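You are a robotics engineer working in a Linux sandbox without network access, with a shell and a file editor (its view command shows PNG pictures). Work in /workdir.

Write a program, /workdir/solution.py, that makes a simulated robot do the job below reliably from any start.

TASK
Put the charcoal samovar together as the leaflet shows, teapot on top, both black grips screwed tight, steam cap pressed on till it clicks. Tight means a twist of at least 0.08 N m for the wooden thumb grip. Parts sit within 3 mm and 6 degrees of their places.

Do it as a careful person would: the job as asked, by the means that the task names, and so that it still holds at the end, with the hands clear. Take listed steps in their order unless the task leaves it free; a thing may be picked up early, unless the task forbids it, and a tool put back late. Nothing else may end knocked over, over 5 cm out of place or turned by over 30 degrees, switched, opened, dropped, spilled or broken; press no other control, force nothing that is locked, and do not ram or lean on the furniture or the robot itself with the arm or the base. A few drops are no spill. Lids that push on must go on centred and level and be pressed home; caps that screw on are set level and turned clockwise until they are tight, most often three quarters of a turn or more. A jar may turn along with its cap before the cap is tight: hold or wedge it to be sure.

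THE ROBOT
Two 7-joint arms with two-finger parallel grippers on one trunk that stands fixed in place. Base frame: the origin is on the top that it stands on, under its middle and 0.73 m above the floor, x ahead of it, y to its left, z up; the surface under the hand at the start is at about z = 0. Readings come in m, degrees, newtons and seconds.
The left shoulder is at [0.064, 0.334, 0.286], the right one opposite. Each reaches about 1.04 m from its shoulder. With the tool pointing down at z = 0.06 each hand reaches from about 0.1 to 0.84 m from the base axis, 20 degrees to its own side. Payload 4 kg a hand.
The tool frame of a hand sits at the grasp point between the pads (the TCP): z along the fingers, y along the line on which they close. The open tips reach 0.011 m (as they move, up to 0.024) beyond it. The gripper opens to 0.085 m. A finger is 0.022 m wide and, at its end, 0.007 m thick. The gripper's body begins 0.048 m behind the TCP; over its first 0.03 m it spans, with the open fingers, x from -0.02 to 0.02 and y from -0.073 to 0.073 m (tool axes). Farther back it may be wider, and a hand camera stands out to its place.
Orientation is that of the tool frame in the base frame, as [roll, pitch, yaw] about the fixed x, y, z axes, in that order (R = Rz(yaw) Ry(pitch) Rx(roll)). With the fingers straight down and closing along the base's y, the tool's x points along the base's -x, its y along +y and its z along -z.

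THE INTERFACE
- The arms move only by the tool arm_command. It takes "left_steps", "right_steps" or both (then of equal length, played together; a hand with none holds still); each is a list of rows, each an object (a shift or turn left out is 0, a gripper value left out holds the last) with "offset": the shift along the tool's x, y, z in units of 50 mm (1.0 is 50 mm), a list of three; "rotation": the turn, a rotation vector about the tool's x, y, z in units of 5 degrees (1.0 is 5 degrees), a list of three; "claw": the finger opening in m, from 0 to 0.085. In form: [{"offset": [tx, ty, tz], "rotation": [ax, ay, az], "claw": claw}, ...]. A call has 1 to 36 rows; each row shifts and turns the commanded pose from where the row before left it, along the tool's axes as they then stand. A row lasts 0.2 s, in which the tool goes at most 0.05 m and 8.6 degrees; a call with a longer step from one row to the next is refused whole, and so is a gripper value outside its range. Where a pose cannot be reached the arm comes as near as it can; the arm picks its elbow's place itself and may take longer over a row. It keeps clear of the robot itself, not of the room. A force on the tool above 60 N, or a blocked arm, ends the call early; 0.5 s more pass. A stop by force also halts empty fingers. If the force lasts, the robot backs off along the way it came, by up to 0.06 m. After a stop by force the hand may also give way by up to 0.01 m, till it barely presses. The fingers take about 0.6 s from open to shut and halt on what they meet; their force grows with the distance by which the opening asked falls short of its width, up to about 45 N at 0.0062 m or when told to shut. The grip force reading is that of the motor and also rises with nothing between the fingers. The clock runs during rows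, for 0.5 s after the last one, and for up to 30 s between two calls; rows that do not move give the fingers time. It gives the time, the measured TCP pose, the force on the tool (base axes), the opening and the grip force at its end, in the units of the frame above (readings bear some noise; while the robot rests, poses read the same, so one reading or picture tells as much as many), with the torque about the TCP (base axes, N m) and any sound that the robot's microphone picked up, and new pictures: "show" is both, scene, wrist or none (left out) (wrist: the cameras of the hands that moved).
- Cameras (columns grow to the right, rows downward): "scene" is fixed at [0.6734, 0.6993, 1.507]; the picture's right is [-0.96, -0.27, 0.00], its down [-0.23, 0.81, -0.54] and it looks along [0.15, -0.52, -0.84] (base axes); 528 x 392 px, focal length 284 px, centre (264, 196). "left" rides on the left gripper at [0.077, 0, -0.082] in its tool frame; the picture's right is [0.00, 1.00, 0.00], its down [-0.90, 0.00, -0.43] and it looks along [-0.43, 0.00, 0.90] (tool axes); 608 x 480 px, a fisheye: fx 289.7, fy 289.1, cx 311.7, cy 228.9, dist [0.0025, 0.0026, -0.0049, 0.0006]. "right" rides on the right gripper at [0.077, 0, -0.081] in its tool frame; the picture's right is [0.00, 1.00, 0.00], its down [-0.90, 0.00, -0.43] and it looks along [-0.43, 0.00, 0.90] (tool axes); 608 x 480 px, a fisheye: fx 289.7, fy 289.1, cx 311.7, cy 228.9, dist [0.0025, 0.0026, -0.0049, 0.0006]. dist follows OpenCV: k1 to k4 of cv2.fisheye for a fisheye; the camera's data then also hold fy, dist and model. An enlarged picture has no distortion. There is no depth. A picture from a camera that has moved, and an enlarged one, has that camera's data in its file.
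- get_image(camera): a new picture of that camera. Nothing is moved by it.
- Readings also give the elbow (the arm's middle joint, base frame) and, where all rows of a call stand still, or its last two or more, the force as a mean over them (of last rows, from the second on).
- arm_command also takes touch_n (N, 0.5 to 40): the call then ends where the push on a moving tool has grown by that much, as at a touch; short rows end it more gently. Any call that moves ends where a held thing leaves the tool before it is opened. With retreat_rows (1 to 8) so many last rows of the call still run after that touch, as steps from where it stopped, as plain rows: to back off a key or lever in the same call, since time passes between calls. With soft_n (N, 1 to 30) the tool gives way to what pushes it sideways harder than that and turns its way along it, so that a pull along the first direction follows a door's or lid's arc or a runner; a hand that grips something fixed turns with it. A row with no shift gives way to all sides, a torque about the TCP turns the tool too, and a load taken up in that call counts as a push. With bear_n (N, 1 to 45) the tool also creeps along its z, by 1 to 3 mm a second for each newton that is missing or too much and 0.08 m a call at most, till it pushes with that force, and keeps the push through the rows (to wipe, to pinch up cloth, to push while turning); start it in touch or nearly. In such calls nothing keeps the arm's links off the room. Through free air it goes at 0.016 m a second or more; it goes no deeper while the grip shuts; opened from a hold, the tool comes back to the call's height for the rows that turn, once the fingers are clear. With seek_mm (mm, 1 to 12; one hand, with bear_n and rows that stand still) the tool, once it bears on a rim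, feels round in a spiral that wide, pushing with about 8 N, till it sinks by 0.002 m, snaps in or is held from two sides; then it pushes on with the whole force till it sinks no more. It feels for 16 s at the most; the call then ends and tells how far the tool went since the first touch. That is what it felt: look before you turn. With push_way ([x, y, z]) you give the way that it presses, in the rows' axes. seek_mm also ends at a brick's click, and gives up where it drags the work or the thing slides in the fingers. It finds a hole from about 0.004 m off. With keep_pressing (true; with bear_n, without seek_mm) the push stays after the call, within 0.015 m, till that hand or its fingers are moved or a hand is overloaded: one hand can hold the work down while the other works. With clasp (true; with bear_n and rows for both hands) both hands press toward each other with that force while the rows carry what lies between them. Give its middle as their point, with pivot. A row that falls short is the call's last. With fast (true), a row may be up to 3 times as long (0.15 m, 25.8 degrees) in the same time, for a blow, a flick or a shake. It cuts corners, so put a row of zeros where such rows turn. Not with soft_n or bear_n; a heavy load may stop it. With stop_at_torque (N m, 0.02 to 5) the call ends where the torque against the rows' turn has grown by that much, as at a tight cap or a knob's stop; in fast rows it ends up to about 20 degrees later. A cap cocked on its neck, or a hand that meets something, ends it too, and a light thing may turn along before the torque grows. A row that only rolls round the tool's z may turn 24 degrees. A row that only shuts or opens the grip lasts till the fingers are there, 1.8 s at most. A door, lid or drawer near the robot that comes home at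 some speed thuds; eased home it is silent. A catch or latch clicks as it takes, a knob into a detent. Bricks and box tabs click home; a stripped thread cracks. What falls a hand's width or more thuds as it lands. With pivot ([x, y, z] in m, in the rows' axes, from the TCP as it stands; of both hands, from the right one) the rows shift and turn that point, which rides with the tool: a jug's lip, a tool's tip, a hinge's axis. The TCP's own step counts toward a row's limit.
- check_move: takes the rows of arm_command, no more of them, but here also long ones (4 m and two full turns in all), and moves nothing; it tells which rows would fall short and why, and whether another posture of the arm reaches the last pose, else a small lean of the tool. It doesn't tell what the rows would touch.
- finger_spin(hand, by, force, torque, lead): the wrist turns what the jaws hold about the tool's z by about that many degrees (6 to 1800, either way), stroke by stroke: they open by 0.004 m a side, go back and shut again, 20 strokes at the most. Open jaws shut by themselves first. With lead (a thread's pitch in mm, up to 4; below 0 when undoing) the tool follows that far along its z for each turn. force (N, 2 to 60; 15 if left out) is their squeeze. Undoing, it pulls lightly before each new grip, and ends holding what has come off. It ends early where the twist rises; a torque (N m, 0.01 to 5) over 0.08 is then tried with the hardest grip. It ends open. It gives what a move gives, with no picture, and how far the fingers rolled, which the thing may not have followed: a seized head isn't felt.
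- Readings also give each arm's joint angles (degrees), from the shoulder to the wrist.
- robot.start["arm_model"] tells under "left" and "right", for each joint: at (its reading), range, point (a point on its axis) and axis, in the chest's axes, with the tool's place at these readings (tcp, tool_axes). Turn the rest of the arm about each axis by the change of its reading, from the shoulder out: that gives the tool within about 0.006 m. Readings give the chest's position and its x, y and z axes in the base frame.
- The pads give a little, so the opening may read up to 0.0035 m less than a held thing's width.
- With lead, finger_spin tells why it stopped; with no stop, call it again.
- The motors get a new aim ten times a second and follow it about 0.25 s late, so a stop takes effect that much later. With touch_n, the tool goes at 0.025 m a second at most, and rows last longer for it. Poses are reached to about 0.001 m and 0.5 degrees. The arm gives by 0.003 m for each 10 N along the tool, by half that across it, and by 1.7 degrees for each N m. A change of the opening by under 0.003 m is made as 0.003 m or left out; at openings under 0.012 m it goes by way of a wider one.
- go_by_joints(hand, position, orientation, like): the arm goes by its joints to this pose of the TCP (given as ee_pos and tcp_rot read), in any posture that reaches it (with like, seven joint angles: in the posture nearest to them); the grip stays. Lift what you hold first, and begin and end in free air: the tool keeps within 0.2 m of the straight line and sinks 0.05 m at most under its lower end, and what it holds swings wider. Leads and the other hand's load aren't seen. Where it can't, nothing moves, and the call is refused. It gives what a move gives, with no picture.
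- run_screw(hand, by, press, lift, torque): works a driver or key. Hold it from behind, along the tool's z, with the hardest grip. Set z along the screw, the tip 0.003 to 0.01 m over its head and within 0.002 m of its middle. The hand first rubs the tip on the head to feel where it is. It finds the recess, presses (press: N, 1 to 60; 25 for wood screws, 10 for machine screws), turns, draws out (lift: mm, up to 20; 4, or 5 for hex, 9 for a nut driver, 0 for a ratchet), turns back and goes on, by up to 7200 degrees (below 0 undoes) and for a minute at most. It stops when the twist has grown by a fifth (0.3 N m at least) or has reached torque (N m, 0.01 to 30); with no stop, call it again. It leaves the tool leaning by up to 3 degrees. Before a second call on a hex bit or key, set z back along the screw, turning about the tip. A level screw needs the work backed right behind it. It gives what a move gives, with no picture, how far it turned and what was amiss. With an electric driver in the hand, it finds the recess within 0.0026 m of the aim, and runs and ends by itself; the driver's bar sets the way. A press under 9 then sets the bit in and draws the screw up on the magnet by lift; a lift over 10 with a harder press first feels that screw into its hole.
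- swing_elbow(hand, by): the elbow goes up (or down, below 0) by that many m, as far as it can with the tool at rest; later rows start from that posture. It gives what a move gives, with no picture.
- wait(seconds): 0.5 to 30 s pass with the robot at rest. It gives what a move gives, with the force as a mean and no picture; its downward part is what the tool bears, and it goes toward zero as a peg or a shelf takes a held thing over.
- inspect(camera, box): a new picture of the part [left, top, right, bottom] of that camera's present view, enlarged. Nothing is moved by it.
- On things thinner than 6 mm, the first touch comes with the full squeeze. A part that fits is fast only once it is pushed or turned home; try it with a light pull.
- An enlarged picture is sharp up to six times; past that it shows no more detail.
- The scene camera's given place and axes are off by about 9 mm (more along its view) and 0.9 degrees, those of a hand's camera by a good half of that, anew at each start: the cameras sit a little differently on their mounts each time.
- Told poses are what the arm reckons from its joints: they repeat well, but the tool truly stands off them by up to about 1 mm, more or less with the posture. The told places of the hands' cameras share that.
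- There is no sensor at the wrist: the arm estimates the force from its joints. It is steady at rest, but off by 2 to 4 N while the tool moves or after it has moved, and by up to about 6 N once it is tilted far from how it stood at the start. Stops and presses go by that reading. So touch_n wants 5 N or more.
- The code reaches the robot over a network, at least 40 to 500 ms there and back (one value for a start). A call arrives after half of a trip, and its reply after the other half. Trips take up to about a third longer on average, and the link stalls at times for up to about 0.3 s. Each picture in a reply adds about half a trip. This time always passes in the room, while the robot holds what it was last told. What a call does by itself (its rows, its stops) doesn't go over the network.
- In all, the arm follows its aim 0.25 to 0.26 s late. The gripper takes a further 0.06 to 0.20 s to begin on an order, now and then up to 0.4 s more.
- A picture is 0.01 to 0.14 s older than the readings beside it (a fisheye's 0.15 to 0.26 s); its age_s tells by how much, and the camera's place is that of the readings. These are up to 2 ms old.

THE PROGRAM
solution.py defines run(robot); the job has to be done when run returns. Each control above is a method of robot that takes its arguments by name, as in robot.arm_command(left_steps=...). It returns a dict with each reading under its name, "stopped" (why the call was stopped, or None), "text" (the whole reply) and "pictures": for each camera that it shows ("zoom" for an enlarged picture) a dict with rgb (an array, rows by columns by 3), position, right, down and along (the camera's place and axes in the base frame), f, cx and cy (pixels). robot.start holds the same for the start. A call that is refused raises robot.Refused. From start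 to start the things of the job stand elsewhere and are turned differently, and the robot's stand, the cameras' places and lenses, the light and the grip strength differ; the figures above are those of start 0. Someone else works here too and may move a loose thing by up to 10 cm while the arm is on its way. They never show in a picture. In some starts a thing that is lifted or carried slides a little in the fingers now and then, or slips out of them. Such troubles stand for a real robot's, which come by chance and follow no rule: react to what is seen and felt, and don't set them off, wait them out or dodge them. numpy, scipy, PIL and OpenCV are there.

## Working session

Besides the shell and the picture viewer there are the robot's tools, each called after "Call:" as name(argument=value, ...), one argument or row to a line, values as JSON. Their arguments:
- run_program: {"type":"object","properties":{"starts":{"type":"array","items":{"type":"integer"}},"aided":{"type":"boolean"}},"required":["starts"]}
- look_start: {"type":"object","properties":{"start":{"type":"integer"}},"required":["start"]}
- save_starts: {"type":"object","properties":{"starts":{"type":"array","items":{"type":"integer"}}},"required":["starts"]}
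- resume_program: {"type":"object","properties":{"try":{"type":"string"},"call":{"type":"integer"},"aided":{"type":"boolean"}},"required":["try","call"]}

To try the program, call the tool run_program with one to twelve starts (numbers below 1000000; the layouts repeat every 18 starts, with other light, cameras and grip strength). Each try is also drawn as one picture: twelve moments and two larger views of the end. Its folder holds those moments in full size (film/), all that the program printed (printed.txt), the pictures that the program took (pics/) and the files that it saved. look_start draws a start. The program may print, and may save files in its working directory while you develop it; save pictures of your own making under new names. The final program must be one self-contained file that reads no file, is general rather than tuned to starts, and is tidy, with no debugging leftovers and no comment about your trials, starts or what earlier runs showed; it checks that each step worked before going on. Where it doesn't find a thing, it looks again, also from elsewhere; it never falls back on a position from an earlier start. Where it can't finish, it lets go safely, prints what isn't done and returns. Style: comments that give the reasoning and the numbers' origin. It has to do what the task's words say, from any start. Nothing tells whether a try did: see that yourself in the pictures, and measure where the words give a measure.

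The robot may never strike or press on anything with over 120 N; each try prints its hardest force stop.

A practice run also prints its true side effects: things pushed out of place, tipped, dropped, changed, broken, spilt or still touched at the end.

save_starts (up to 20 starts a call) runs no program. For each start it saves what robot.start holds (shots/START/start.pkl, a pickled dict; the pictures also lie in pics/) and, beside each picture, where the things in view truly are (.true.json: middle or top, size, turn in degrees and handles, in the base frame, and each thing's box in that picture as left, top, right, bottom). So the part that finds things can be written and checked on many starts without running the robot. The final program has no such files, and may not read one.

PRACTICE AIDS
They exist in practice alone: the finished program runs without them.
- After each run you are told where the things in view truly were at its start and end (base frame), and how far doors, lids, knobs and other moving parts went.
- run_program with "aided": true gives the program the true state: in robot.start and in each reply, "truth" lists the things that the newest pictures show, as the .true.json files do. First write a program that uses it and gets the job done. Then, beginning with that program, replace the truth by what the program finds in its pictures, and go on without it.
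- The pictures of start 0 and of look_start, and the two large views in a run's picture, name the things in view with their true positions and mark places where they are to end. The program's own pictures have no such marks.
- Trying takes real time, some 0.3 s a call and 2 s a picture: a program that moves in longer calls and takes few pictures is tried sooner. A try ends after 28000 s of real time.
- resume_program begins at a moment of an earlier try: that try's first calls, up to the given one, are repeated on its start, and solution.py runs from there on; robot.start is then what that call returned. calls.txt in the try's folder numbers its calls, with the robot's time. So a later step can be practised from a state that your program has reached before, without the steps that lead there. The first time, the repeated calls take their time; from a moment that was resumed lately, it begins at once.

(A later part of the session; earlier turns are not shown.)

```bash
cd /workdir; cat dev/src/10_math.py dev/src/20_shape.py dev/src/30_parts.py dev/src/35_hand.py
```

```text
import functools
import itertools
from collections import namedtuple

import cv2
import numpy as np
from scipy.optimize import least_squares
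from scipy.spatial.transform import Rotation

MM = 0.001
DEG = np.pi / 180
X, Y, Z = np.eye(3)


class Trouble(Exception):
    """A step did not go as planned; another look and another attempt may mend it."""


class Stuck(Exception):
    """All that might have mended it has been tried."""


# ---------------------------------------------------------------- rigid motions (4 x 4 matrices, metres, radians)

def unit(v):
    v = np.asarray(v, float)
    return v / (np.linalg.norm(v, axis=-1, keepdims=True) + 1e-12)


def frame(rotation=np.eye(3), position=(0, 0, 0)):
    """A pose, or a stack of poses if either argument is a stack."""
    pose = np.zeros(np.broadcast_shapes(np.shape(rotation)[:-2], np.shape(position)[:-1]) + (4, 4))
    pose[..., :3, :3], pose[..., :3, 3], pose[..., 3, 3] = rotation, position, 1
    return pose


def shift(v):
    return frame(position=v)


def turn(vector):
    return frame(Rotation.from_rotvec(vector).as_matrix())


def raised(pose, height):
    return shift(np.multiply.outer(height, Z)) @ pose


def inverse(pose):
    return np.linalg.inv(pose)


def carry(pose, points):
    """Points as moved by a pose, or by each of a stack of poses."""
    if pose.ndim > 2:
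        return np.asarray(points) @ pose[..., :3, :3].swapaxes(-1, -2) + pose[..., None, :3, 3]
    return np.asarray(points) @ pose[:3, :3].T + pose[:3, 3]


def nudge(x):
    """The small motion with shift x[:3] and rotation vector x[3:6]."""
    return frame(cv2.Rodrigues(np.asarray(x[3:6], float))[0], x[:3])


def rotation_vector(pose):
    return Rotation.from_matrix(pose[..., :3, :3]).as_rotvec()


def swing(a, b):
    """The smallest turn that takes direction a to direction b."""
    axis = np.cross(a, b)
    if np.linalg.norm(axis) < 1e-9:
        axis = np.cross(a, X if abs(a[0]) < 0.9 else Y)
    return turn(unit(axis) * angle_between(a, b))


def angle_between(a, b):
    return np.arccos(np.clip((unit(a) * unit(b)).sum(-1), -1, 1))


def heading(v):
    return np.arctan2(v[..., 1], v[..., 0])


def level(angle):
    return np.stack([np.cos(angle), np.sin(angle), np.zeros_like(angle)], -1)


def wrap(angle):
    return (angle + np.pi) % (2 * np.pi) - np.pi


def standing(position, yaw=0.0):
    return shift(position) @ turn(np.multiply.outer(yaw, Z))


def spins(count):
    """Turns about z that divide the full circle evenly."""
    return standing((0, 0, 0), np.arange(count) * 2 * np.pi / count)


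def is_flat(pose):
    return abs(pose[2, 2]) > np.cos(0.1 * DEG)


def alike(a, b, distance, angle):
    return np.linalg.norm(a[:3, 3] - b[:3, 3]) < distance and np.linalg.norm(rotation_vector(inverse(a) @ b)) < angle


def nearest(poses, pose):
    return poses[np.abs(poses - pose).sum((1, 2)).argmin()]


def upright(pose, height):
    """The pose stood straight, with its origin at that height."""
    return standing((*pose[:2, 3], height), heading(pose[:3, 0]))


def apart(a, b):
    """The distance of two places as seen from above."""
    return np.linalg.norm((np.asarray(a) - b)[..., :2], axis=-1)



# ---------------------------------------------------------------- shapes and the edges that they show

def lathe(profile, at=(0, 0, 0), axis=Z):
    """A turned piece. Its closed profile is (radius, height) pairs in mm: out along the foot, up, and back in."""
    return np.reshape(profile, (-1, 2)) * MM, shift(np.array(at) * MM) @ swing(Z, unit(axis))


def rod(a, b, radius):
    length = np.linalg.norm(np.subtract(b, a))
    return lathe([0, 0, radius, 0, radius, length, 0, length], a, np.subtract(b, a))


def bent_rod(corners, radius):
    return [rod(a, b, radius) for a, b in zip(corners, corners[1:])]


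def block(low, high, pose=np.eye(4)):
    """A box between two opposite corners (mm), as half its size and the pose of its middle."""
    return np.subtract(high, low) * MM / 2, pose @ shift(np.add(high, low) * MM / 2)


FAR = 30 * MM  # gaps wider than this are all alike


class Shape:
    """A rigid thing of turned pieces, tubes (their ends draw no edge), wires (edges only) and blocks (bulk only).

    Corners of a profile that turn by less than blunt degrees look rounded, and show only where they form the outline.
    """

    def __init__(self, pieces=(), tubes=(), wires=(), blocks=(), blunt=40):
        self.blunt, self.edged, self.tubes = blunt * DEG, pieces, tubes
        self.pieces, self.wires, self.blocks = [*pieces, *tubes], np.reshape(wires, (-1, 2, 3)) * MM, blocks
        rings, bands = [], []
        cloud = [carry(pose, half * np.array(list(itertools.product((-1, 1), repeat=3)))) for half, pose in blocks]
        for k, (profile, pose) in enumerate(self.pieces):
            cloud.append(carry(pose, np.concatenate([r * level(np.arange(0, 2 * np.pi, min(0.008 / r, 0.5))) + z * Z
                                                     for r, z in profile if r > 0])))
            ahead = np.roll(profile, -1, 0)
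            normal = unit((ahead - profile) @ [[0, -1], [1, 0]])
            for i, (r, z) in enumerate(profile):
                if max(r, ahead[i, 0]) > 0:
                    bands.append([*pose[:3, 3], *pose[:3, 2], r, z, *ahead[i], *normal[i]])
                if r > 0 and k < len(pieces):
                    rings.append((pose, r, z, normal[i - 1], normal[i]))
        self.rings, self.bands, self.sampled = rings, np.reshape(bands, (-1, 12)), {}
        self.clouds, self.cloud = cloud, np.concatenate(cloud)
        self.low, self.high = self.cloud.min(0), self.cloud.max(0)
        self.middle = (self.low + self.high) / 2
        self.radius = np.linalg.norm(self.cloud - self.middle, axis=1).max()

    def split(self):
        """The shape as two: the round core on its axis, and the details that stick out of that and show its turn."""
        return [Shape(*([(profile, pose) for profile, pose in kind if (np.abs(pose[:2, 2:]).max() < 1e-4) == on_axis]
                        for kind in (self.edged, self.tubes))) for on_axis in (True, False)]

    def distance(self, points):
        """How far points (own axes) are outside the shape, up to FAR; below zero inside."""
        gap = np.full(len(points), FAR)
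        near = np.flatnonzero(((points > self.low - FAR) & (points < self.high + FAR)).all(1))
        for profile, pose in self.pieces if len(near) else ():
            x, y, z = ((points[near] - pose[:3, 3]) @ pose[:3, :3]).T
            flat = np.column_stack([np.hypot(x, y), z])
            close = ((flat > profile.min(0) - FAR) & (flat < profile.max(0) + FAR)).all(1)
            (dr, dz), (run_r, run_z) = flat[close].T[..., None] - profile.T[:, None], (np.roll(profile, -1, 0) - profile).T
            s = np.clip((dr * run_r + dz * run_z) / (run_r ** 2 + run_z ** 2), 0, 1)
            walls_beyond = (((dz < 0) != (dz < run_z)) & ((dr * run_z < dz * run_r) == (run_z > 0))).sum(1)
            here = np.hypot(dr - s * run_r, dz - s * run_z).min(1) * (1 - 2 * (walls_beyond % 2))
            gap[near[close]] = np.minimum(gap[near[close]], here)
        for half, pose in self.blocks:
            over = np.abs((points[near] - pose[:3, 3]) @ pose[:3, :3]) - half
            gap[near] = np.minimum(gap[near], np.linalg.norm(np.maximum(over, 0), axis=1) + np.minimum(over.max(1), 0))
        return gap

    def ring_points(self, step):
        """Points round every corner of the profiles, with their tangents and the normals of the two faces there."""
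        if step not in self.sampled:
            out = [np.zeros((0, 4, 3))]
            for pose, r, z, before, after in self.rings:
                t = np.linspace(0, 2 * np.pi, max(8, int(2 * np.pi * r / step)), endpoint=False)[:, None]
                out_ward, axis = np.cos(t) * pose[:3, 0] + np.sin(t) * pose[:3, 1], pose[:3, 2]
                out.append(np.stack([pose[:3, 3] + r * out_ward + z * axis, np.cross(axis, out_ward),
                                     before[0] * out_ward + before[1] * axis,
                                     after[0] * out_ward + after[1] * axis], 1))
            self.sampled[step] = np.concatenate(out).transpose(1, 0, 2)
        return self.sampled[step]

    def hits(self, eye, points):
        """Where the rays from eye (0) through points (1) meet the surface: (rays, bands, 2), inf for a miss."""
        centre, axis, (r0, z0, r1, z1, nr, nz) = self.bands[:, :3], self.bands[:, 3:6], self.bands[:, 6:].T
        ray, off = points - eye, eye - centre
        z_eye, z_ray = (off * axis).sum(1), ray @ axis.T
        rr = (ray * ray).sum(1)[:, None] - z_ray ** 2, ray @ off.T - z_eye * z_ray, (off * off).sum(1) - z_eye ** 2
        k0, k1 = nr * r0 + nz * (z0 - z_eye), -nz * z_ray
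        a, b, c = nr ** 2 * rr[0] - k1 ** 2, nr ** 2 * rr[1] - k0 * k1, nr ** 2 * rr[2] - k0 ** 2
        square = np.where(np.abs(nr) < 1e-6, 0, b * b - a * c)
        out = []
        for sign in (-1, 1):
            t = (-b + sign * np.sqrt(np.maximum(square, 0))) / (a + 1e-30)
            dr = np.sqrt(np.maximum(rr[0] * t * t + 2 * rr[1] * t + rr[2], 0)) - r0
            dz = z_eye + t * z_ray - z0
            along = (dr * (r1 - r0) + dz * (z1 - z0)) / ((r1 - r0) ** 2 + (z1 - z0) ** 2)
            real = (square >= 0) & (along >= 0) & (along <= 1) & (np.abs(dr * nr + dz * nz) < 1e-5)
            out.append(np.where(real, t, np.inf))
        return np.stack(out, 2)

    def edges(self, eye, step):
        """The edges seen from eye (own axes), about step apart: points, tangents, outward normals, is-outline."""
        step = 1.25 ** round(np.log(step) / np.log(1.25))
        point, tangent, before, after = self.ring_points(step)
        front = [((eye - point) * n).sum(1) > 0 for n in (before, after)]
        keep = (front[0] != front[1]) | (front[0] & ((before * after).sum(1) < np.cos(self.blunt)))
        found = [(point[keep], tangent[keep], unit(before + after)[keep])]
        for band in self.bands:
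            centre, axis, (r0, z0, r1, z1, nr, nz) = band[:3], band[3:6], band[6:]
            height = (eye - centre) @ axis
            toward = eye - centre - height * axis
            graze = (nr * r0 - nz * (height - z0)) / (nr * np.linalg.norm(toward) + 1e-12)
            count = round(np.hypot(r1 - r0, z1 - z0) / step)
            if nr > 0 and abs(graze) < 1 and count:
                toward, s = unit(toward), (np.arange(count)[:, None] + 0.5) / count
                sideways = np.sqrt(1 - graze ** 2) * np.cross(axis, toward)
                for out_ward in (graze * toward + sideways, graze * toward - sideways):
                    run = (r1 - r0) * out_ward + (z1 - z0) * axis
                    found.append((centre + r0 * out_ward + z0 * axis + s * run, unit(run) + 0 * s,
                                  nr * out_ward + nz * axis + 0 * s))
        for a, b in self.wires:
            count = max(1, round(np.linalg.norm(b - a) / step))
            s = (np.arange(count)[:, None] + 0.5) / count
            found.append((a + s * (b - a), unit(b - a) + 0 * s, Z + 0 * s))
        point, tangent, normal = (np.concatenate(v) for v in zip(*found))
        first = self.hits(eye, point + 0.08 * MM * normal).min((1, 2), initial=np.inf)
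        seen = first > 1
        return point[seen], tangent[seen], normal[seen], np.isinf(first[seen])



# ---------------------------------------------------------------- the samovar set (mm, measured from pictures)

BOARD_TOP = 12 * MM
BOARD_HALF = np.array([460, 165]) * MM

# An upright stretch, on the part's axis or x beside it, that the pads may pinch in any of turns about it.
Hold = namedtuple("Hold", "low high width turns x", defaults=[spins(24), 0])


class Thing:
    """Something on the table. pose (foot of its axis, z up along it) is None until it has been found."""

    def __init__(self, name, shape, pose=None):
        self.name, self.shape, self.pose = name, shape, pose
        self.round, self.large = len(shape.pieces) == 1, shape.radius > 50 * MM
        self.turns = spins(1)  # the turns about its axis in which it is as good as in any other
        self.members = {self}  # the things that its shape takes in

    @property
    def middle(self):
        return carry(self.pose, self.shape.middle)


class Part(Thing):
    """A loose part and where it belongs: at seat in its host's axes, in any of turns about its own axis.

    It first meets the host entry mm above that and is let go drop mm above it. A part that has to be screwed or
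    pressed home comes to rest proud mm above its seat at first.
    """

    def __init__(self, name, shape, holds, host, seat, entry, turns=spins(24), drop=0, proud=0):
        super().__init__(name, shape)
        self.holds, self.host, self.seat, self.turns = holds, host, shift(np.array(seat) * MM), turns
        self.entry, self.drop, self.proud = entry * MM, drop * MM, proud * MM
        self.mounted = self.done = False  # it is on its seat; it is also fastened there, if it has to be
        self.last_seen, self.placings = None, 0

    def forget(self):
        self.last_seen, self.pose, self.mounted, self.done = self.middle, None, False, False

    def due(self):
        """Where it belongs if every part under it sits exactly."""
        return (self.host.due() if isinstance(self.host, Part) else self.host.pose) @ self.seat

    def seats(self):
        """Its places on the host as that stands. A round host may stand in any turn, so the body's heading counts."""
        footing = self.host.pose
        if self.host.round:
            footing = standing(footing[:3, 3], heading(self.due()[:3, 0]))
        return footing @ self.seat @ self.turns


def samovar_set():
    """The body, and the loose parts in the leaflet's order. The tap points along -y, the handles lie on the x axis."""
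    body = Thing("samovar body", Shape(
        [lathe([67.8, 85, 71.4, 85, 71.4, 152, 73.4, 153.5, 71.9, 165, 67.8, 165]),
         lathe([15.8, 60, 19, 60, 19, 200, 15.8, 200]),
         lathe([0, 70, 11, 70, 11, 98, 7.2, 98, 6.1, 96.8, 6.1, 76, 0, 76], (0, -100, 0)),
         rod((98, -23.7, 145), (98, 23.7, 145), 7.1), rod((-98, -23.7, 145), (-98, 23.7, 145), 7.1)],
        [lathe([0, 48, 40, 50, 58, 60, 68, 74, 71, 85, 67.8, 85, 55, 66, 0, 62]),
         rod((0, -70, 84), (0, -91, 84), 6.3), *bent_rod([(0, -109, 82), (0, -122, 82), (0, -128, 77), (0, -130, 60)], 4.6)],
        blocks=[block((-52, -52, 0), (52, 52, 50)), block((66, -30, 120), (102, 30, 146)),
                block((-102, -30, 120), (-66, 30, 146))]))
    bow = [lathe([4.45, 0, 5.7, -2.17, 8.2, -2.17, 9.45, 0, 8.2, 2.17, 5.7, 2.17], at, Y)
           for at in ((-8, 0, 38), (8, 0, 38), (0, 0, 50))]
    key = Part("tap key", Shape([lathe([0, 0, 4, 0, 5.5, 1.5, 5.5, 20, 9, 20, 9, 24, 4, 24, 4, 32, 0, 32]), *bow],
                                blunt=65),
               [Hold(53, 59, 4.3, spins(2)), Hold(20, 24, 18), Hold(36, 40, 34.9, spins(4)[1::2])],
               body, (0, -100, 78), 20, spins(2))
    studs = [lathe([0, 11, 2.4, 11, 2.4, 18.6, 1.5, 19.4, 0, 19.4], (x, 0, 0)) for x in (-55, 55)]
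    vent = lathe([0, 11, 4.2, 11, 4.2, 18.8, 0, 18.8], (0, -55, 0))
    cover = Part("ring cover", Shape([lathe([19.8, 5.5, 65.4, 5.5, 65.4, 0, 67.3, 0, 67.3, 5.5, 74, 5.5, 74, 8.5,
                                             60, 11.6, 25, 11.6, 25, 25.6, 19.8, 25.6]), *studs, vent]),
                 [Hold(13, 25.6, 50)], body, (0, 0, 159.5), 36, spins(1))
    grips = [Part(f"{side} thumb grip", Shape([lathe([2.75, 0, 8, 0, 6.3, 6, 10.7, 11, 11.5, 21, 8, 25.1, 0, 26,
                                                      0, 10, 2.75, 10])]),
                  [Hold(14, 21.1, 23)], cover, (x, 0, 11.6), 7.8, proud=2) for side, x in (("left", -55), ("right", 55))]
    cap = Part("steam cap", Shape([lathe([5.4, 0, 8, 0, 8, 14.4, 5, 17.5, 0, 17.5, 0, 12, 4.5, 12, 4.5, 1])]),
               [Hold(0, 14.4, 16)], cover, (0, -55, 11.6), 7.2, proud=5)
    damper = Part("chimney damper", Shape([lathe([0, 0, 14.2, 0, 15.2, 1, 15.2, 8, 18.5, 8, 18.5, 11, 7, 11, 7, 23,
                                                  5, 25, 0, 25])]),
                  [Hold(11, 23, 14), Hold(8, 11, 37)], body, (0, 0, 192), 8)
    crown = Part("teapot crown", Shape([lathe([20.4, 0, 23.5, 0, 23.5, 18, 29, 30, 29, 46, 25.7, 46, 25.05, 40,
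                                               20.4, 40])]),
                 [Hold(30, 46, 58)], body, (0, 0, 185), 18)
    handle = [(x, 0, z) for x, z in ((-35, 50), (-55.4, 54.7), (-63.5, 52.5), (-68.4, 45.3), (-68.1, 33.4), (-62, 25.3),
                                     (-39, 21.6))]
    spout = [(41, 0, 26.7), (56, 0, 34.3), (62.4, 0, 54.3), (70, 0, 62)]
    pot = Part("brewing teapot", Shape([lathe([0, 0, 24, 0, 24, 4, 30, 10, 39.3, 20, 42.7, 27, 43.4, 34, 42.2, 41,
                                               37.3, 48, 33.4, 53.5, 26, 59, 26, 64, 21.9, 64, 21.9, 57, 38, 36, 38, 25,
                                               0, 5])],
                                       bent_rod(handle, 4.6) + bent_rod(spout, 5.1)),
               [Hold(21, 31, 9.5, spins(2)[1:], -60)], crown, (0, 0, 40), 6, spins(1))
    infuser = Part("leaf infuser", Shape([lathe([0, 0, 18.8, 0, 20.8, 2, 20.8, 35, 25.5, 35, 25.5, 37, 18.1, 37,
                                                 18.1, 3, 0, 3])]),
                   [Hold(35, 37, 51), Hold(2, 30, 41.6)], pot, (0, 0, 29), 35, drop=5)
    lid = Part("teapot cover", Shape([lathe([0, 0, 16.5, 0, 17.7, 1.2, 17.7, 7, 25.5, 7, 25.5, 10, 7, 16, 7, 26,
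                                             4, 29, 0, 29])]),
               [Hold(16, 26, 14), Hold(7, 10, 51)], infuser, (0, 0, 30), 7)
    return body, [key, cover, *grips, cap, damper, crown, pot, infuser, lid]


BOARD_CORNERS = np.array([(-460, -165, 12), (460, -165, 12), (460, 165, 12), (-460, 165, 12)])
LEAFLET_CORNERS = np.array([(-210, 0, 5), (210, 0, 5), (210, 153, 264.5), (-210, 153, 264.5)])


def furnishings():
    """The board, the wooden peg that stands on it, and the leaflet; origins lie on the table, x along the long side."""
    board = Shape(wires=list(zip(BOARD_CORNERS, np.roll(BOARD_CORNERS, 1, 0))),
                  blocks=[block(BOARD_CORNERS[0] * (1, 1, 0), BOARD_CORNERS[2])])
    peg = Shape([lathe([0, 0, 12, 0, 12, 24, 7.1, 24, 6.1, 23, 6.1, 4, 0, 4])])
    leaflet = Shape(wires=list(zip(LEAFLET_CORNERS, np.roll(LEAFLET_CORNERS, 1, 0))),
                    blocks=[block((-214, -0.5, 0), (214, 40, 305), shift(5 * MM * Z) @ turn(-X * 30.5 * DEG))])
    return Thing("board", board), Thing("peg", peg), Thing("leaflet", leaflet)


# ---------------------------------------------------------------- the hand's outline (tool axes)

OPEN = 0.085
DOWN = turn(Y * np.pi)
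MOUNT = frame(np.column_stack([Y, unit([-0.9028, 0, -0.43]), unit([-0.43, 0, 0.9028])]), (0.0769, 0, -0.0818))
PAD_HALF, PAD_LENGTH = 11 * MM, 37.5 * MM


def tip_reach(opening):
    """How far the finger tips stand beyond the TCP: the pads swing on 57 mm links, from 11 mm (open) to 24 mm."""
    return np.sqrt(0.05715 ** 2 - (opening / 2 - 0.0049) ** 2) - 0.0326


def hand_bars(opening):
    """The hand as bars, in mm: the two ends (y, z) of the middle line, half the width, and the span in x."""
    face, tip = opening / 2 / MM, tip_reach(opening) / MM
    joint, elbow = (face + 8, tip - 45), (face + 26, tip - 50)
    finger = [((face + 3.3, tip), (face + 3.3, tip - 37.5), 3.3, -11, 11),
              ((face + 10, tip - 6), (face + 10, tip - 42), 3.5, -7.5, 7.5),
              ((face + 7, tip - 38), (12.7, -80), 7, -19, 19),
              (joint, (face + 32, tip - 50), 7, -13.5, 13.5),
              (elbow, (63, -108 + 1.4 * tip), 7, -14, 14)]
    mirrored = [((-a[0], a[1]), (-b[0], b[1]), *rest) for a, b, *rest in finger]
    return finger + mirrored + [((0, -46), (0, -78), 27, -17, 17), ((0, -78), (0, -140), 40, -36, 36)]


UNSEEN_BARS = [((0, -140), (0, -300), 43, -43, 43), ((0, -72), (0, -126), 20, 36, 90)]  # the wrist and the camera


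def bar_points(bar, gap):
    """Points on a bar's surface, at most gap (mm) apart."""
    a, b, half, x0, x1 = np.array(bar[0], float), np.array(bar[1], float), *bar[2:]
    counts = [int(size / gap) + 2 for size in (np.linalg.norm(b - a), 2 * half, x1 - x0)]
    grid = np.stack(np.meshgrid(*[np.linspace(0, 1, n) for n in counts]), -1).reshape(-1, 3)
    s, t, u = grid[((grid == 0) | (grid == 1)).any(1)].T
    flat = a + s[:, None] * (b - a) + (2 * t[:, None] - 1) * half * (unit(b - a) @ [[0, 1], [-1, 0]])
    return np.column_stack([x0 + u * (x1 - x0), flat]) * MM


@functools.lru_cache(64)
def hand_points(opening, gap):
    """Points on the hand's surface: gap (mm) apart on the fingers, twice that on the bulkier pieces behind them."""
    return np.concatenate([bar_points(bar, gap if bar[2] < 10 else 2 * gap) for bar in hand_bars(opening) + UNSEEN_BARS])


def tip_points(opening):
    """Points on the pads' ends, where a grasp is tightest; the inner ones keep 1.5 mm off what is pinched."""
    across = np.linspace(-PAD_HALF, PAD_HALF, 9)
    return np.array([(x, side * (opening / 2 + depth * MM), tip_reach(opening))
                     for side in (-1, 1) for depth, xs in ((1.5, across), (6.6, across[::8])) for x in xs])
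```

```bash
cd /workdir; cat dev/src/40_fit.py dev/src/45_search.py dev/src/47_rough.py
```

```text
# ---------------------------------------------------------------- pictures, and fitting shapes to them

class View:
    """A whole (fisheye) or an enlarged (pinhole) picture. told is the camera's told pose, fix its mount's error."""

    def __init__(self, picture, fix=np.eye(4)):
        axes = np.column_stack([picture["right"], picture["down"], picture["along"]])
        self.told = frame(Rotation.from_matrix(axes).as_matrix(), picture["position"])
        self.camera = self.told @ fix
        self.rgb, self.f, self.dist = picture["rgb"], picture["f"], picture.get("dist")
        self.scale = np.array([self.f, picture.get("fy", self.f)])
        self.centre = np.array([picture["cx"], picture["cy"]]) - 0.5
        self.free = np.zeros(self.rgb.shape[:2], np.uint8)
        self.free[4:-4, 4:-4] = 1
        if self.dist is not None:  # the fisheye's image ends about 62 degrees off its axis
            self.free &= cv2.circle(0 * self.free, self.centre.astype(int), int(60 * DEG * self.f), 1, -1)
        self.blockers = []  # shapes that may hide what is looked for, each with its pose as seen from the camera
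        self.maps = {}
        # The root lifts the faint edges of black parts to a par with those of bright ones.
        tone = cv2.GaussianBlur(np.sqrt(self.rgb.astype(np.float32) + 8) * 16, (0, 0), 1.0)
        self.slopes = [cv2.Sobel(tone, cv2.CV_32F, *order, scale=1 / 8) for order in ((1, 0), (0, 1))]
        self.grain = max(0.35, float(np.quantile(np.linalg.norm(self.slopes[0][::3, ::3], axis=2), 0.3)))

    def pixels(self, points):
        """Columns and rows of points that are given in the camera's axes."""
        if self.dist is None:
            return self.centre + self.scale * points[..., :2] / np.maximum(points[..., 2:], 1e-3)
        aside = np.hypot(points[..., :1], points[..., 1:2]) + 1e-9
        angle = np.minimum(np.arctan2(aside, points[..., 2:]), np.pi / 2)
        return self.centre + self.scale * points[..., :2] * (angle * np.polyval([*self.dist[::-1], 1], angle ** 2) / aside)

    def project(self, points):
        return self.pixels(carry(inverse(self.camera), points))

    def sees(self, pixels):
        return sample(self.free, pixels, cv2.INTER_NEAREST) > 0

    def outline(self, shape, pose, spacing=5):
        """A shape's edges (pose in the camera's axes) that the picture can show: points, pixels, outward normals."""
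        step = spacing * max(pose[2, 3], 0.05) / self.f
        point, tangent, normal, outer = shape.edges(inverse(pose)[:3, 3], step)
        pixel, ahead, beside = (self.pixels(carry(pose, point + 1e-4 * d)) for d in (0, tangent, normal))
        across = unit(ahead - pixel) @ [[0, -1], [1, 0]]
        across *= np.where(((beside - pixel) * across).sum(1) < 0, -1, 1)[:, None]
        # Edges that run toward the camera are drawn short; they count by their length in the picture.
        length = np.minimum(np.linalg.norm(ahead - pixel, axis=1) * step / 1e-4 / spacing, 1.5)
        # Edges that fall on top of each other count once.
        cells = np.unique((pixel / spacing).round() @ [1, 4096], return_inverse=True)[1]
        length *= np.minimum(1.6 / np.bincount(cells, length + 1e-9), 1)[cells]
        keep = self.sees(pixel)
        for other, its_pose in self.blockers:
            into = inverse(its_pose)
            keep[keep] = other.hits(into[:3, 3], carry(into @ pose, point[keep])).min((1, 2), initial=9) > 0.995
        return point[keep], pixel[keep], across[keep], length[keep], outer[keep]

    def crossings(self, pixel, across, reach):
        """How surely a sharp edge crosses each normal (0 to 1), and at which offset, in steps of one pixel."""
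        steps = np.arange(-reach - 3, reach + 4, dtype=float)
        along = across @ [[0, 1], [-1, 0]]
        line = pixel[:, None] + steps[:, None] * across[:, None]
        sx, sy = (sum(sample(s, line + k * along[:, None]) for k in (-1.5, 0, 1.5)) / 3 for s in self.slopes)
        rise = np.linalg.norm(sx * across[:, None, :1] + sy * across[:, None, 1:], axis=2)
        skew = np.linalg.norm(sx * along[:, None, :1] + sy * along[:, None, 1:], axis=2)[:, 3:-3]
        mid, left, right = rise[:, 3:-3], rise[:, 2:-4], rise[:, 4:-2]
        # Shadows and reflections are soft: only what stands out from the slope 3 px to the side counts.
        sharp = np.maximum(mid - np.minimum(rise[:, :-6], rise[:, 6:]) / 2 - (rise[:, :-6] + rise[:, 6:]) / 4, 0)
        sure = sharp ** 2 / (sharp ** 2 + (2.5 * self.grain) ** 2) / (1 + (skew / (0.35 * mid + 1e-6)) ** 4)
        peak = (mid >= left) & (mid > right) & self.sees(line[:, 3:-3])
        offset = steps[3:-3] + np.clip((right - left) / (2 * (2 * mid - left - right) + 1e-6), -0.5, 0.5)
        return sure * peak, offset


def sample(image, pixels, how=cv2.INTER_LINEAR):
    where = np.clip(pixels, -99, 9999).astype(np.float32)
    if where.size == 0:
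        return np.zeros(where.shape[:-1] + image.shape[2:], image.dtype)
    grid = where.reshape(-1, where.shape[-2], 2)
    return cv2.remap(image, grid, None, how).reshape(where.shape[:-1] + image.shape[2:])


def solve(shape, views, place, spread, widths, x=None, spacing=5):
    """Finds the numbers x for which the shape, at place(x, view) in each camera's axes, lies on the pictures' edges.

    spread is how far each number is expected to be from zero. Each round pairs the model's edges with those in the
    picture within about one of widths (px). Also returns the share and the length (px) of the edges that were met.
    """
    spread = np.asarray(spread, float)
    x = np.zeros(len(spread)) if x is None else np.array(x, float)
    loose = np.flatnonzero(spread)
    for width in widths:
        normal, pull = np.diag(spread[loose] ** -2.0), -x[loose] / spread[loose] ** 2
        met = total = 0.0
        for view in views:
            pose = place(x, view)
            point, pixel, across, length, _ = view.outline(shape, pose, spacing)
            if not len(point):
                continue
            sure, offset = view.crossings(pixel, across, int(2.5 * width + 1))
            near = sure * np.exp(-0.5 * (offset / width) ** 2)
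            met += length @ (sure * np.exp(-0.5 * offset ** 2)).max(1)
            total += length.sum()
            if width < 2:
                near = near * (near == near.max(1, keepdims=True))
            weight = near.sum(1)
            miss = (near * offset).sum(1) / (weight + 1e-9)
            # Neighbouring points share their errors, so each is taken as good to no better than 1 px.
            weight = length * weight / (weight + 0.3) / max(1.0, width / 2) ** 2
            moved = [view.pixels(carry(place(x + 1e-5 * np.eye(len(x))[i], view), point)) for i in loose]
            slope = (((np.array(moved) - pixel) * across).sum(2) / 1e-5).T
            normal += slope.T @ (slope * weight[:, None])
            pull += slope.T @ (weight * miss)
        x[loose] += np.linalg.solve(normal, pull)
    return x, met / max(total, 1.0), met * spacing


COARSE = (8, 8, 6, 6, 4, 4, 3, 2)
FINE = (3, 2, 1.5, 1.2, 1, 1)


class Match(namedtuple("Match", "pose share length")):
    @property
    def merit(self):
        """The evidence for a fit: the length of the edges met, less half the length of those missed."""
        return self.length * (1.5 - 0.5 / max(self.share, 0.01))

    @property
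    def worth(self):
        """A fit that may tilt always does a little better than a flat one, so it has to do clearly better."""
        return self.merit * (1 if is_flat(self.pose) else 0.88)

    @property
    def sure(self):
        """The right shape meets 0.6 to 0.95 of its edges; a wrong one, under 0.55 or only a short stretch."""
        return self.share > 0.55 and self.merit > 150


def fit(shape, views, pose, spread, widths=COARSE + FINE, pivot=None, x=None, spacing=5):
    """Refines a pose. spread is along and about the pivot's axes, by default the shape's own, at its middle."""
    pivot = pose @ shift(shape.middle[2] * Z) if pivot is None else pivot
    before, after = {view: inverse(view.camera) @ pivot for view in views}, inverse(pivot) @ pose
    x, share, length = solve(shape, views, lambda x, view: before[view] @ nudge(x) @ after, spread, widths, x, spacing)
    return Match(pivot @ nudge(x) @ after, share, length)



def covered(view, clouds, margin):
    """The part of a picture that convex clouds of points (camera's axes) cover, widened by margin (px)."""
    mask = np.zeros_like(view.free)
    for points in clouds:
        points = points[points[:, 2] > 0.015]
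        if len(points) > 2:
            cv2.fillConvexPoly(mask, cv2.convexHull(view.pixels(points).round().astype(np.int32)), 1)
    return cv2.dilate(mask, np.ones((2 * margin + 1,) * 2, np.uint8)) > 0


def hide_hand(view, opening):
    """Marks the part of a picture that the camera's own hand covers."""
    to_camera = inverse(view.camera) @ view.told @ inverse(MOUNT)
    view.free[covered(view, [carry(to_camera, bar_points(bar, 15)) for bar in hand_bars(opening)],
                      int(0.004 * view.f) + 1)] = 0


def edge_maps(view, cell):
    """For each of twelve directions, how clearly a sharp edge with that normal passes each cell of the picture."""
    sx, sy = view.slopes
    xx, xy, yy = (cv2.GaussianBlur((a * b).sum(2), (0, 0), 1.0) for a, b in ((sx, sx), (sx, sy), (sy, sy)))
    size = np.sqrt((sx * sx + sy * sy).sum(2))
    sharp = np.maximum(size - cv2.GaussianBlur(size, (0, 0), 3.0), 0)
    sure = sharp ** 2 / (sharp ** 2 + (2 * view.grain) ** 2) * view.free
    spin = np.hypot(xx - yy, 2 * xy) + 1e-6
    maps = []
    for k in range(12):
        alike = ((xx - yy) * np.cos(k * np.pi / 6) + 2 * xy * np.sin(k * np.pi / 6)) / spin
        wide = cv2.dilate(sure * np.maximum(alike, 0) ** 4, np.ones((cell, cell), np.uint8))
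        maps.append(cv2.GaussianBlur(wide, (0, 0), 0.6 * cell)[::cell, ::cell])
    maps = np.array(maps, np.float32)
    # Texture answers in all directions; taking off the mean keeps it from passing for an outline.
    return maps - 0.5 * maps.mean(0)


def search(shape, view, poses, reach, blur, keep):
    """Slides each pose up to reach across the picture, in steps of about blur (both m); returns the best ones."""
    to_camera = inverse(view.camera)
    scale = view.f / (to_camera @ poses[0])[2, 3]
    cell = max(2, round(blur * scale))
    n = max(1, round(reach * scale / cell))
    if cell not in view.maps:
        view.maps[cell] = edge_maps(view, cell)
    maps = np.pad(view.maps[cell], ((0, 0), (n, n + 1), (n, n + 1)))
    windows = np.lib.stride_tricks.sliding_window_view(maps, (2 * n + 1, 2 * n + 1), (1, 2))
    found = []
    for pose in poses:
        seen = to_camera @ pose
        _, pixel, across, length, outer = view.outline(shape, seen, 2.5 * cell)
        if len(pixel) < 6:
            continue
        column, row = (pixel / cell).round().astype(int).T
        bins = (np.arctan2(across[:, 1], across[:, 0]) / np.pi * 12).round().astype(int) % 12
        weight = length * (1 + outer)
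        score = np.tensordot(weight, windows[bins, row, column], 1) / weight.sum() ** 0.75
        r, c = np.unravel_index(score.argmax(), score.shape)
        slide = np.array([c - n, r - n, 0]) * cell * seen[2, 3] / view.f
        # Sliding changes the side from which the thing is seen, so it is turned along with the line of sight.
        spin = swing(seen[:3, 3], seen[:3, 3] + slide)[:3, :3]
        found.append((score.max(), view.camera @ frame(spin @ seen[:3, :3], seen[:3, 3] + slide)))
    return [pose for _, pose in sorted(found, key=lambda f: -f[0])[:keep]]


def directions(count):
    """Unit vectors spread evenly over the sphere, from straight up to straight down."""
    z, t = np.linspace(1, -1, count), np.arange(count) * np.pi * (3 - np.sqrt(5))
    return np.column_stack([np.sqrt(1 - z * z) * np.cos(t), np.sqrt(1 - z * z) * np.sin(t), z])



def log_colours(rgb, blur):
    return np.log(cv2.GaussianBlur(rgb.astype(np.float32), (0, 0), blur) + 8)


def paleness(view):
    """High for board and paper, middling for wood, low for brass, in light or shadow. Print is closed over first."""
    closed = cv2.morphologyEx(view.rgb, cv2.MORPH_CLOSE, cv2.getStructuringElement(cv2.MORPH_ELLIPSE, (19, 19)))
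    return log_colours(closed, 1.5) @ np.float32([-0.85, 0, 1])


def scan(views, images, inner, outer, poses):
    """For each pose, by how much the images are higher at its inner points than at the outer ones paired with them."""
    score = 0.0
    for view, image in zip(views, images):
        a, b = (view.project(carry(poses, points)) for points in (inner, outer))
        # Capping each pair keeps a few strong contrasts from outvoting the rest of the outline.
        score = score + (np.clip(sample(image, a) - sample(image, b), -0.1, 0.2) * view.sees(a) * view.sees(b)).mean(1)
    return score


def border(corners, width):
    """Pairs of points along a rectangle's sides, width inside and width outside of it."""
    ahead = np.roll(corners, -1, 0) - corners
    inward = np.repeat(unit(np.roll(ahead, -1, 0)), 8, 0)
    line = (corners[:, None] + np.linspace(0.08, 0.92, 8)[:, None] * ahead[:, None]).reshape(-1, 3)
    return line + width * inward, line - width * inward


def table_poses(yaws, height=0.0):
    """A coarse grid of poses over the part of the table that the arms can reach."""
    grid = np.stack(np.meshgrid(np.arange(0.1, 0.9, 0.02), np.arange(-0.8, 0.8, 0.02), [height]), -1).reshape(-1, 3)
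    return (shift(grid)[:, None] @ standing((0, 0, 0), np.array(yaws) * DEG)).reshape(-1, 4, 4)


def roughly(views, pairs, poses):
    """That one of the poses which suits the pictures best, refined by ever smaller random steps."""
    images, random = [paleness(view) for view in views], np.random.default_rng(0)
    batches = np.array_split(poses, len(poses) // 4000 + 1)
    pose = poses[np.concatenate([scan(views, images, *pairs(0.025), batch) for batch in batches]).argmax()]
    for width in (0.02, 0.016, 0.012, 0.01):
        poses = pose @ standing(random.normal(0, 0.6 * width, (600, 3)) * (1, 1, 0), random.normal(0, 2 * width, 600))
        pose = poses[scan(views, images, *pairs(width), poses).argmax()]
    return pose


CELL = 2 * MM


def blobs(colours, shown):
    """Spots that stand out from their surroundings in a map of the ground: their contrast and cell, the best first."""
    # Shadows darken the ground but hardly change its hue, so brightness counts for less.
    colours = colours @ np.float32([[0.12, 0.7, 0.4], [0.12, 0, -0.8], [0.12, -0.7, 0.4]])

    def mean(size):
        weight = cv2.GaussianBlur(shown.astype(np.float32), (0, 0), size)[..., None]
        return cv2.GaussianBlur(colours * shown[..., None], (0, 0), size) / np.where(weight > 0.6, weight, np.nan)

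    found = []
    for radius in (4, 6, 9, 14, 22, 36):
        middle, around = mean(0.5 * radius), np.pad(mean(0.25 * radius), ((64, 64), (64, 64), (0, 0)), constant_values=np.nan)
        steps = 64 + (1.7 * radius * level(np.arange(12) * 30 * DEG)[:, :2]).round().astype(int)
        contrast = np.array([np.linalg.norm(middle - around[r:r + len(shown), c:c + shown.shape[1]], axis=2)
                             for r, c in steps])
        # An edge or a stripe looks the same both ways along itself; a spot differs along every line through it.
        score = np.nan_to_num(np.fmin.reduce(np.fmin(contrast[:6], contrast[6:]) + np.fmax(contrast[:6], contrast[6:]))) / 2
        score[np.isnan(contrast).sum(0) > 5] = 0
        peaks = (score == cv2.dilate(score, np.ones((2 * radius + 1,) * 2, np.uint8))) & (score > 0.05)
        found += [(score[tuple(cell)], cell) for cell in np.argwhere(peaks)]
    return sorted(found, key=lambda blob: -blob[0])
```

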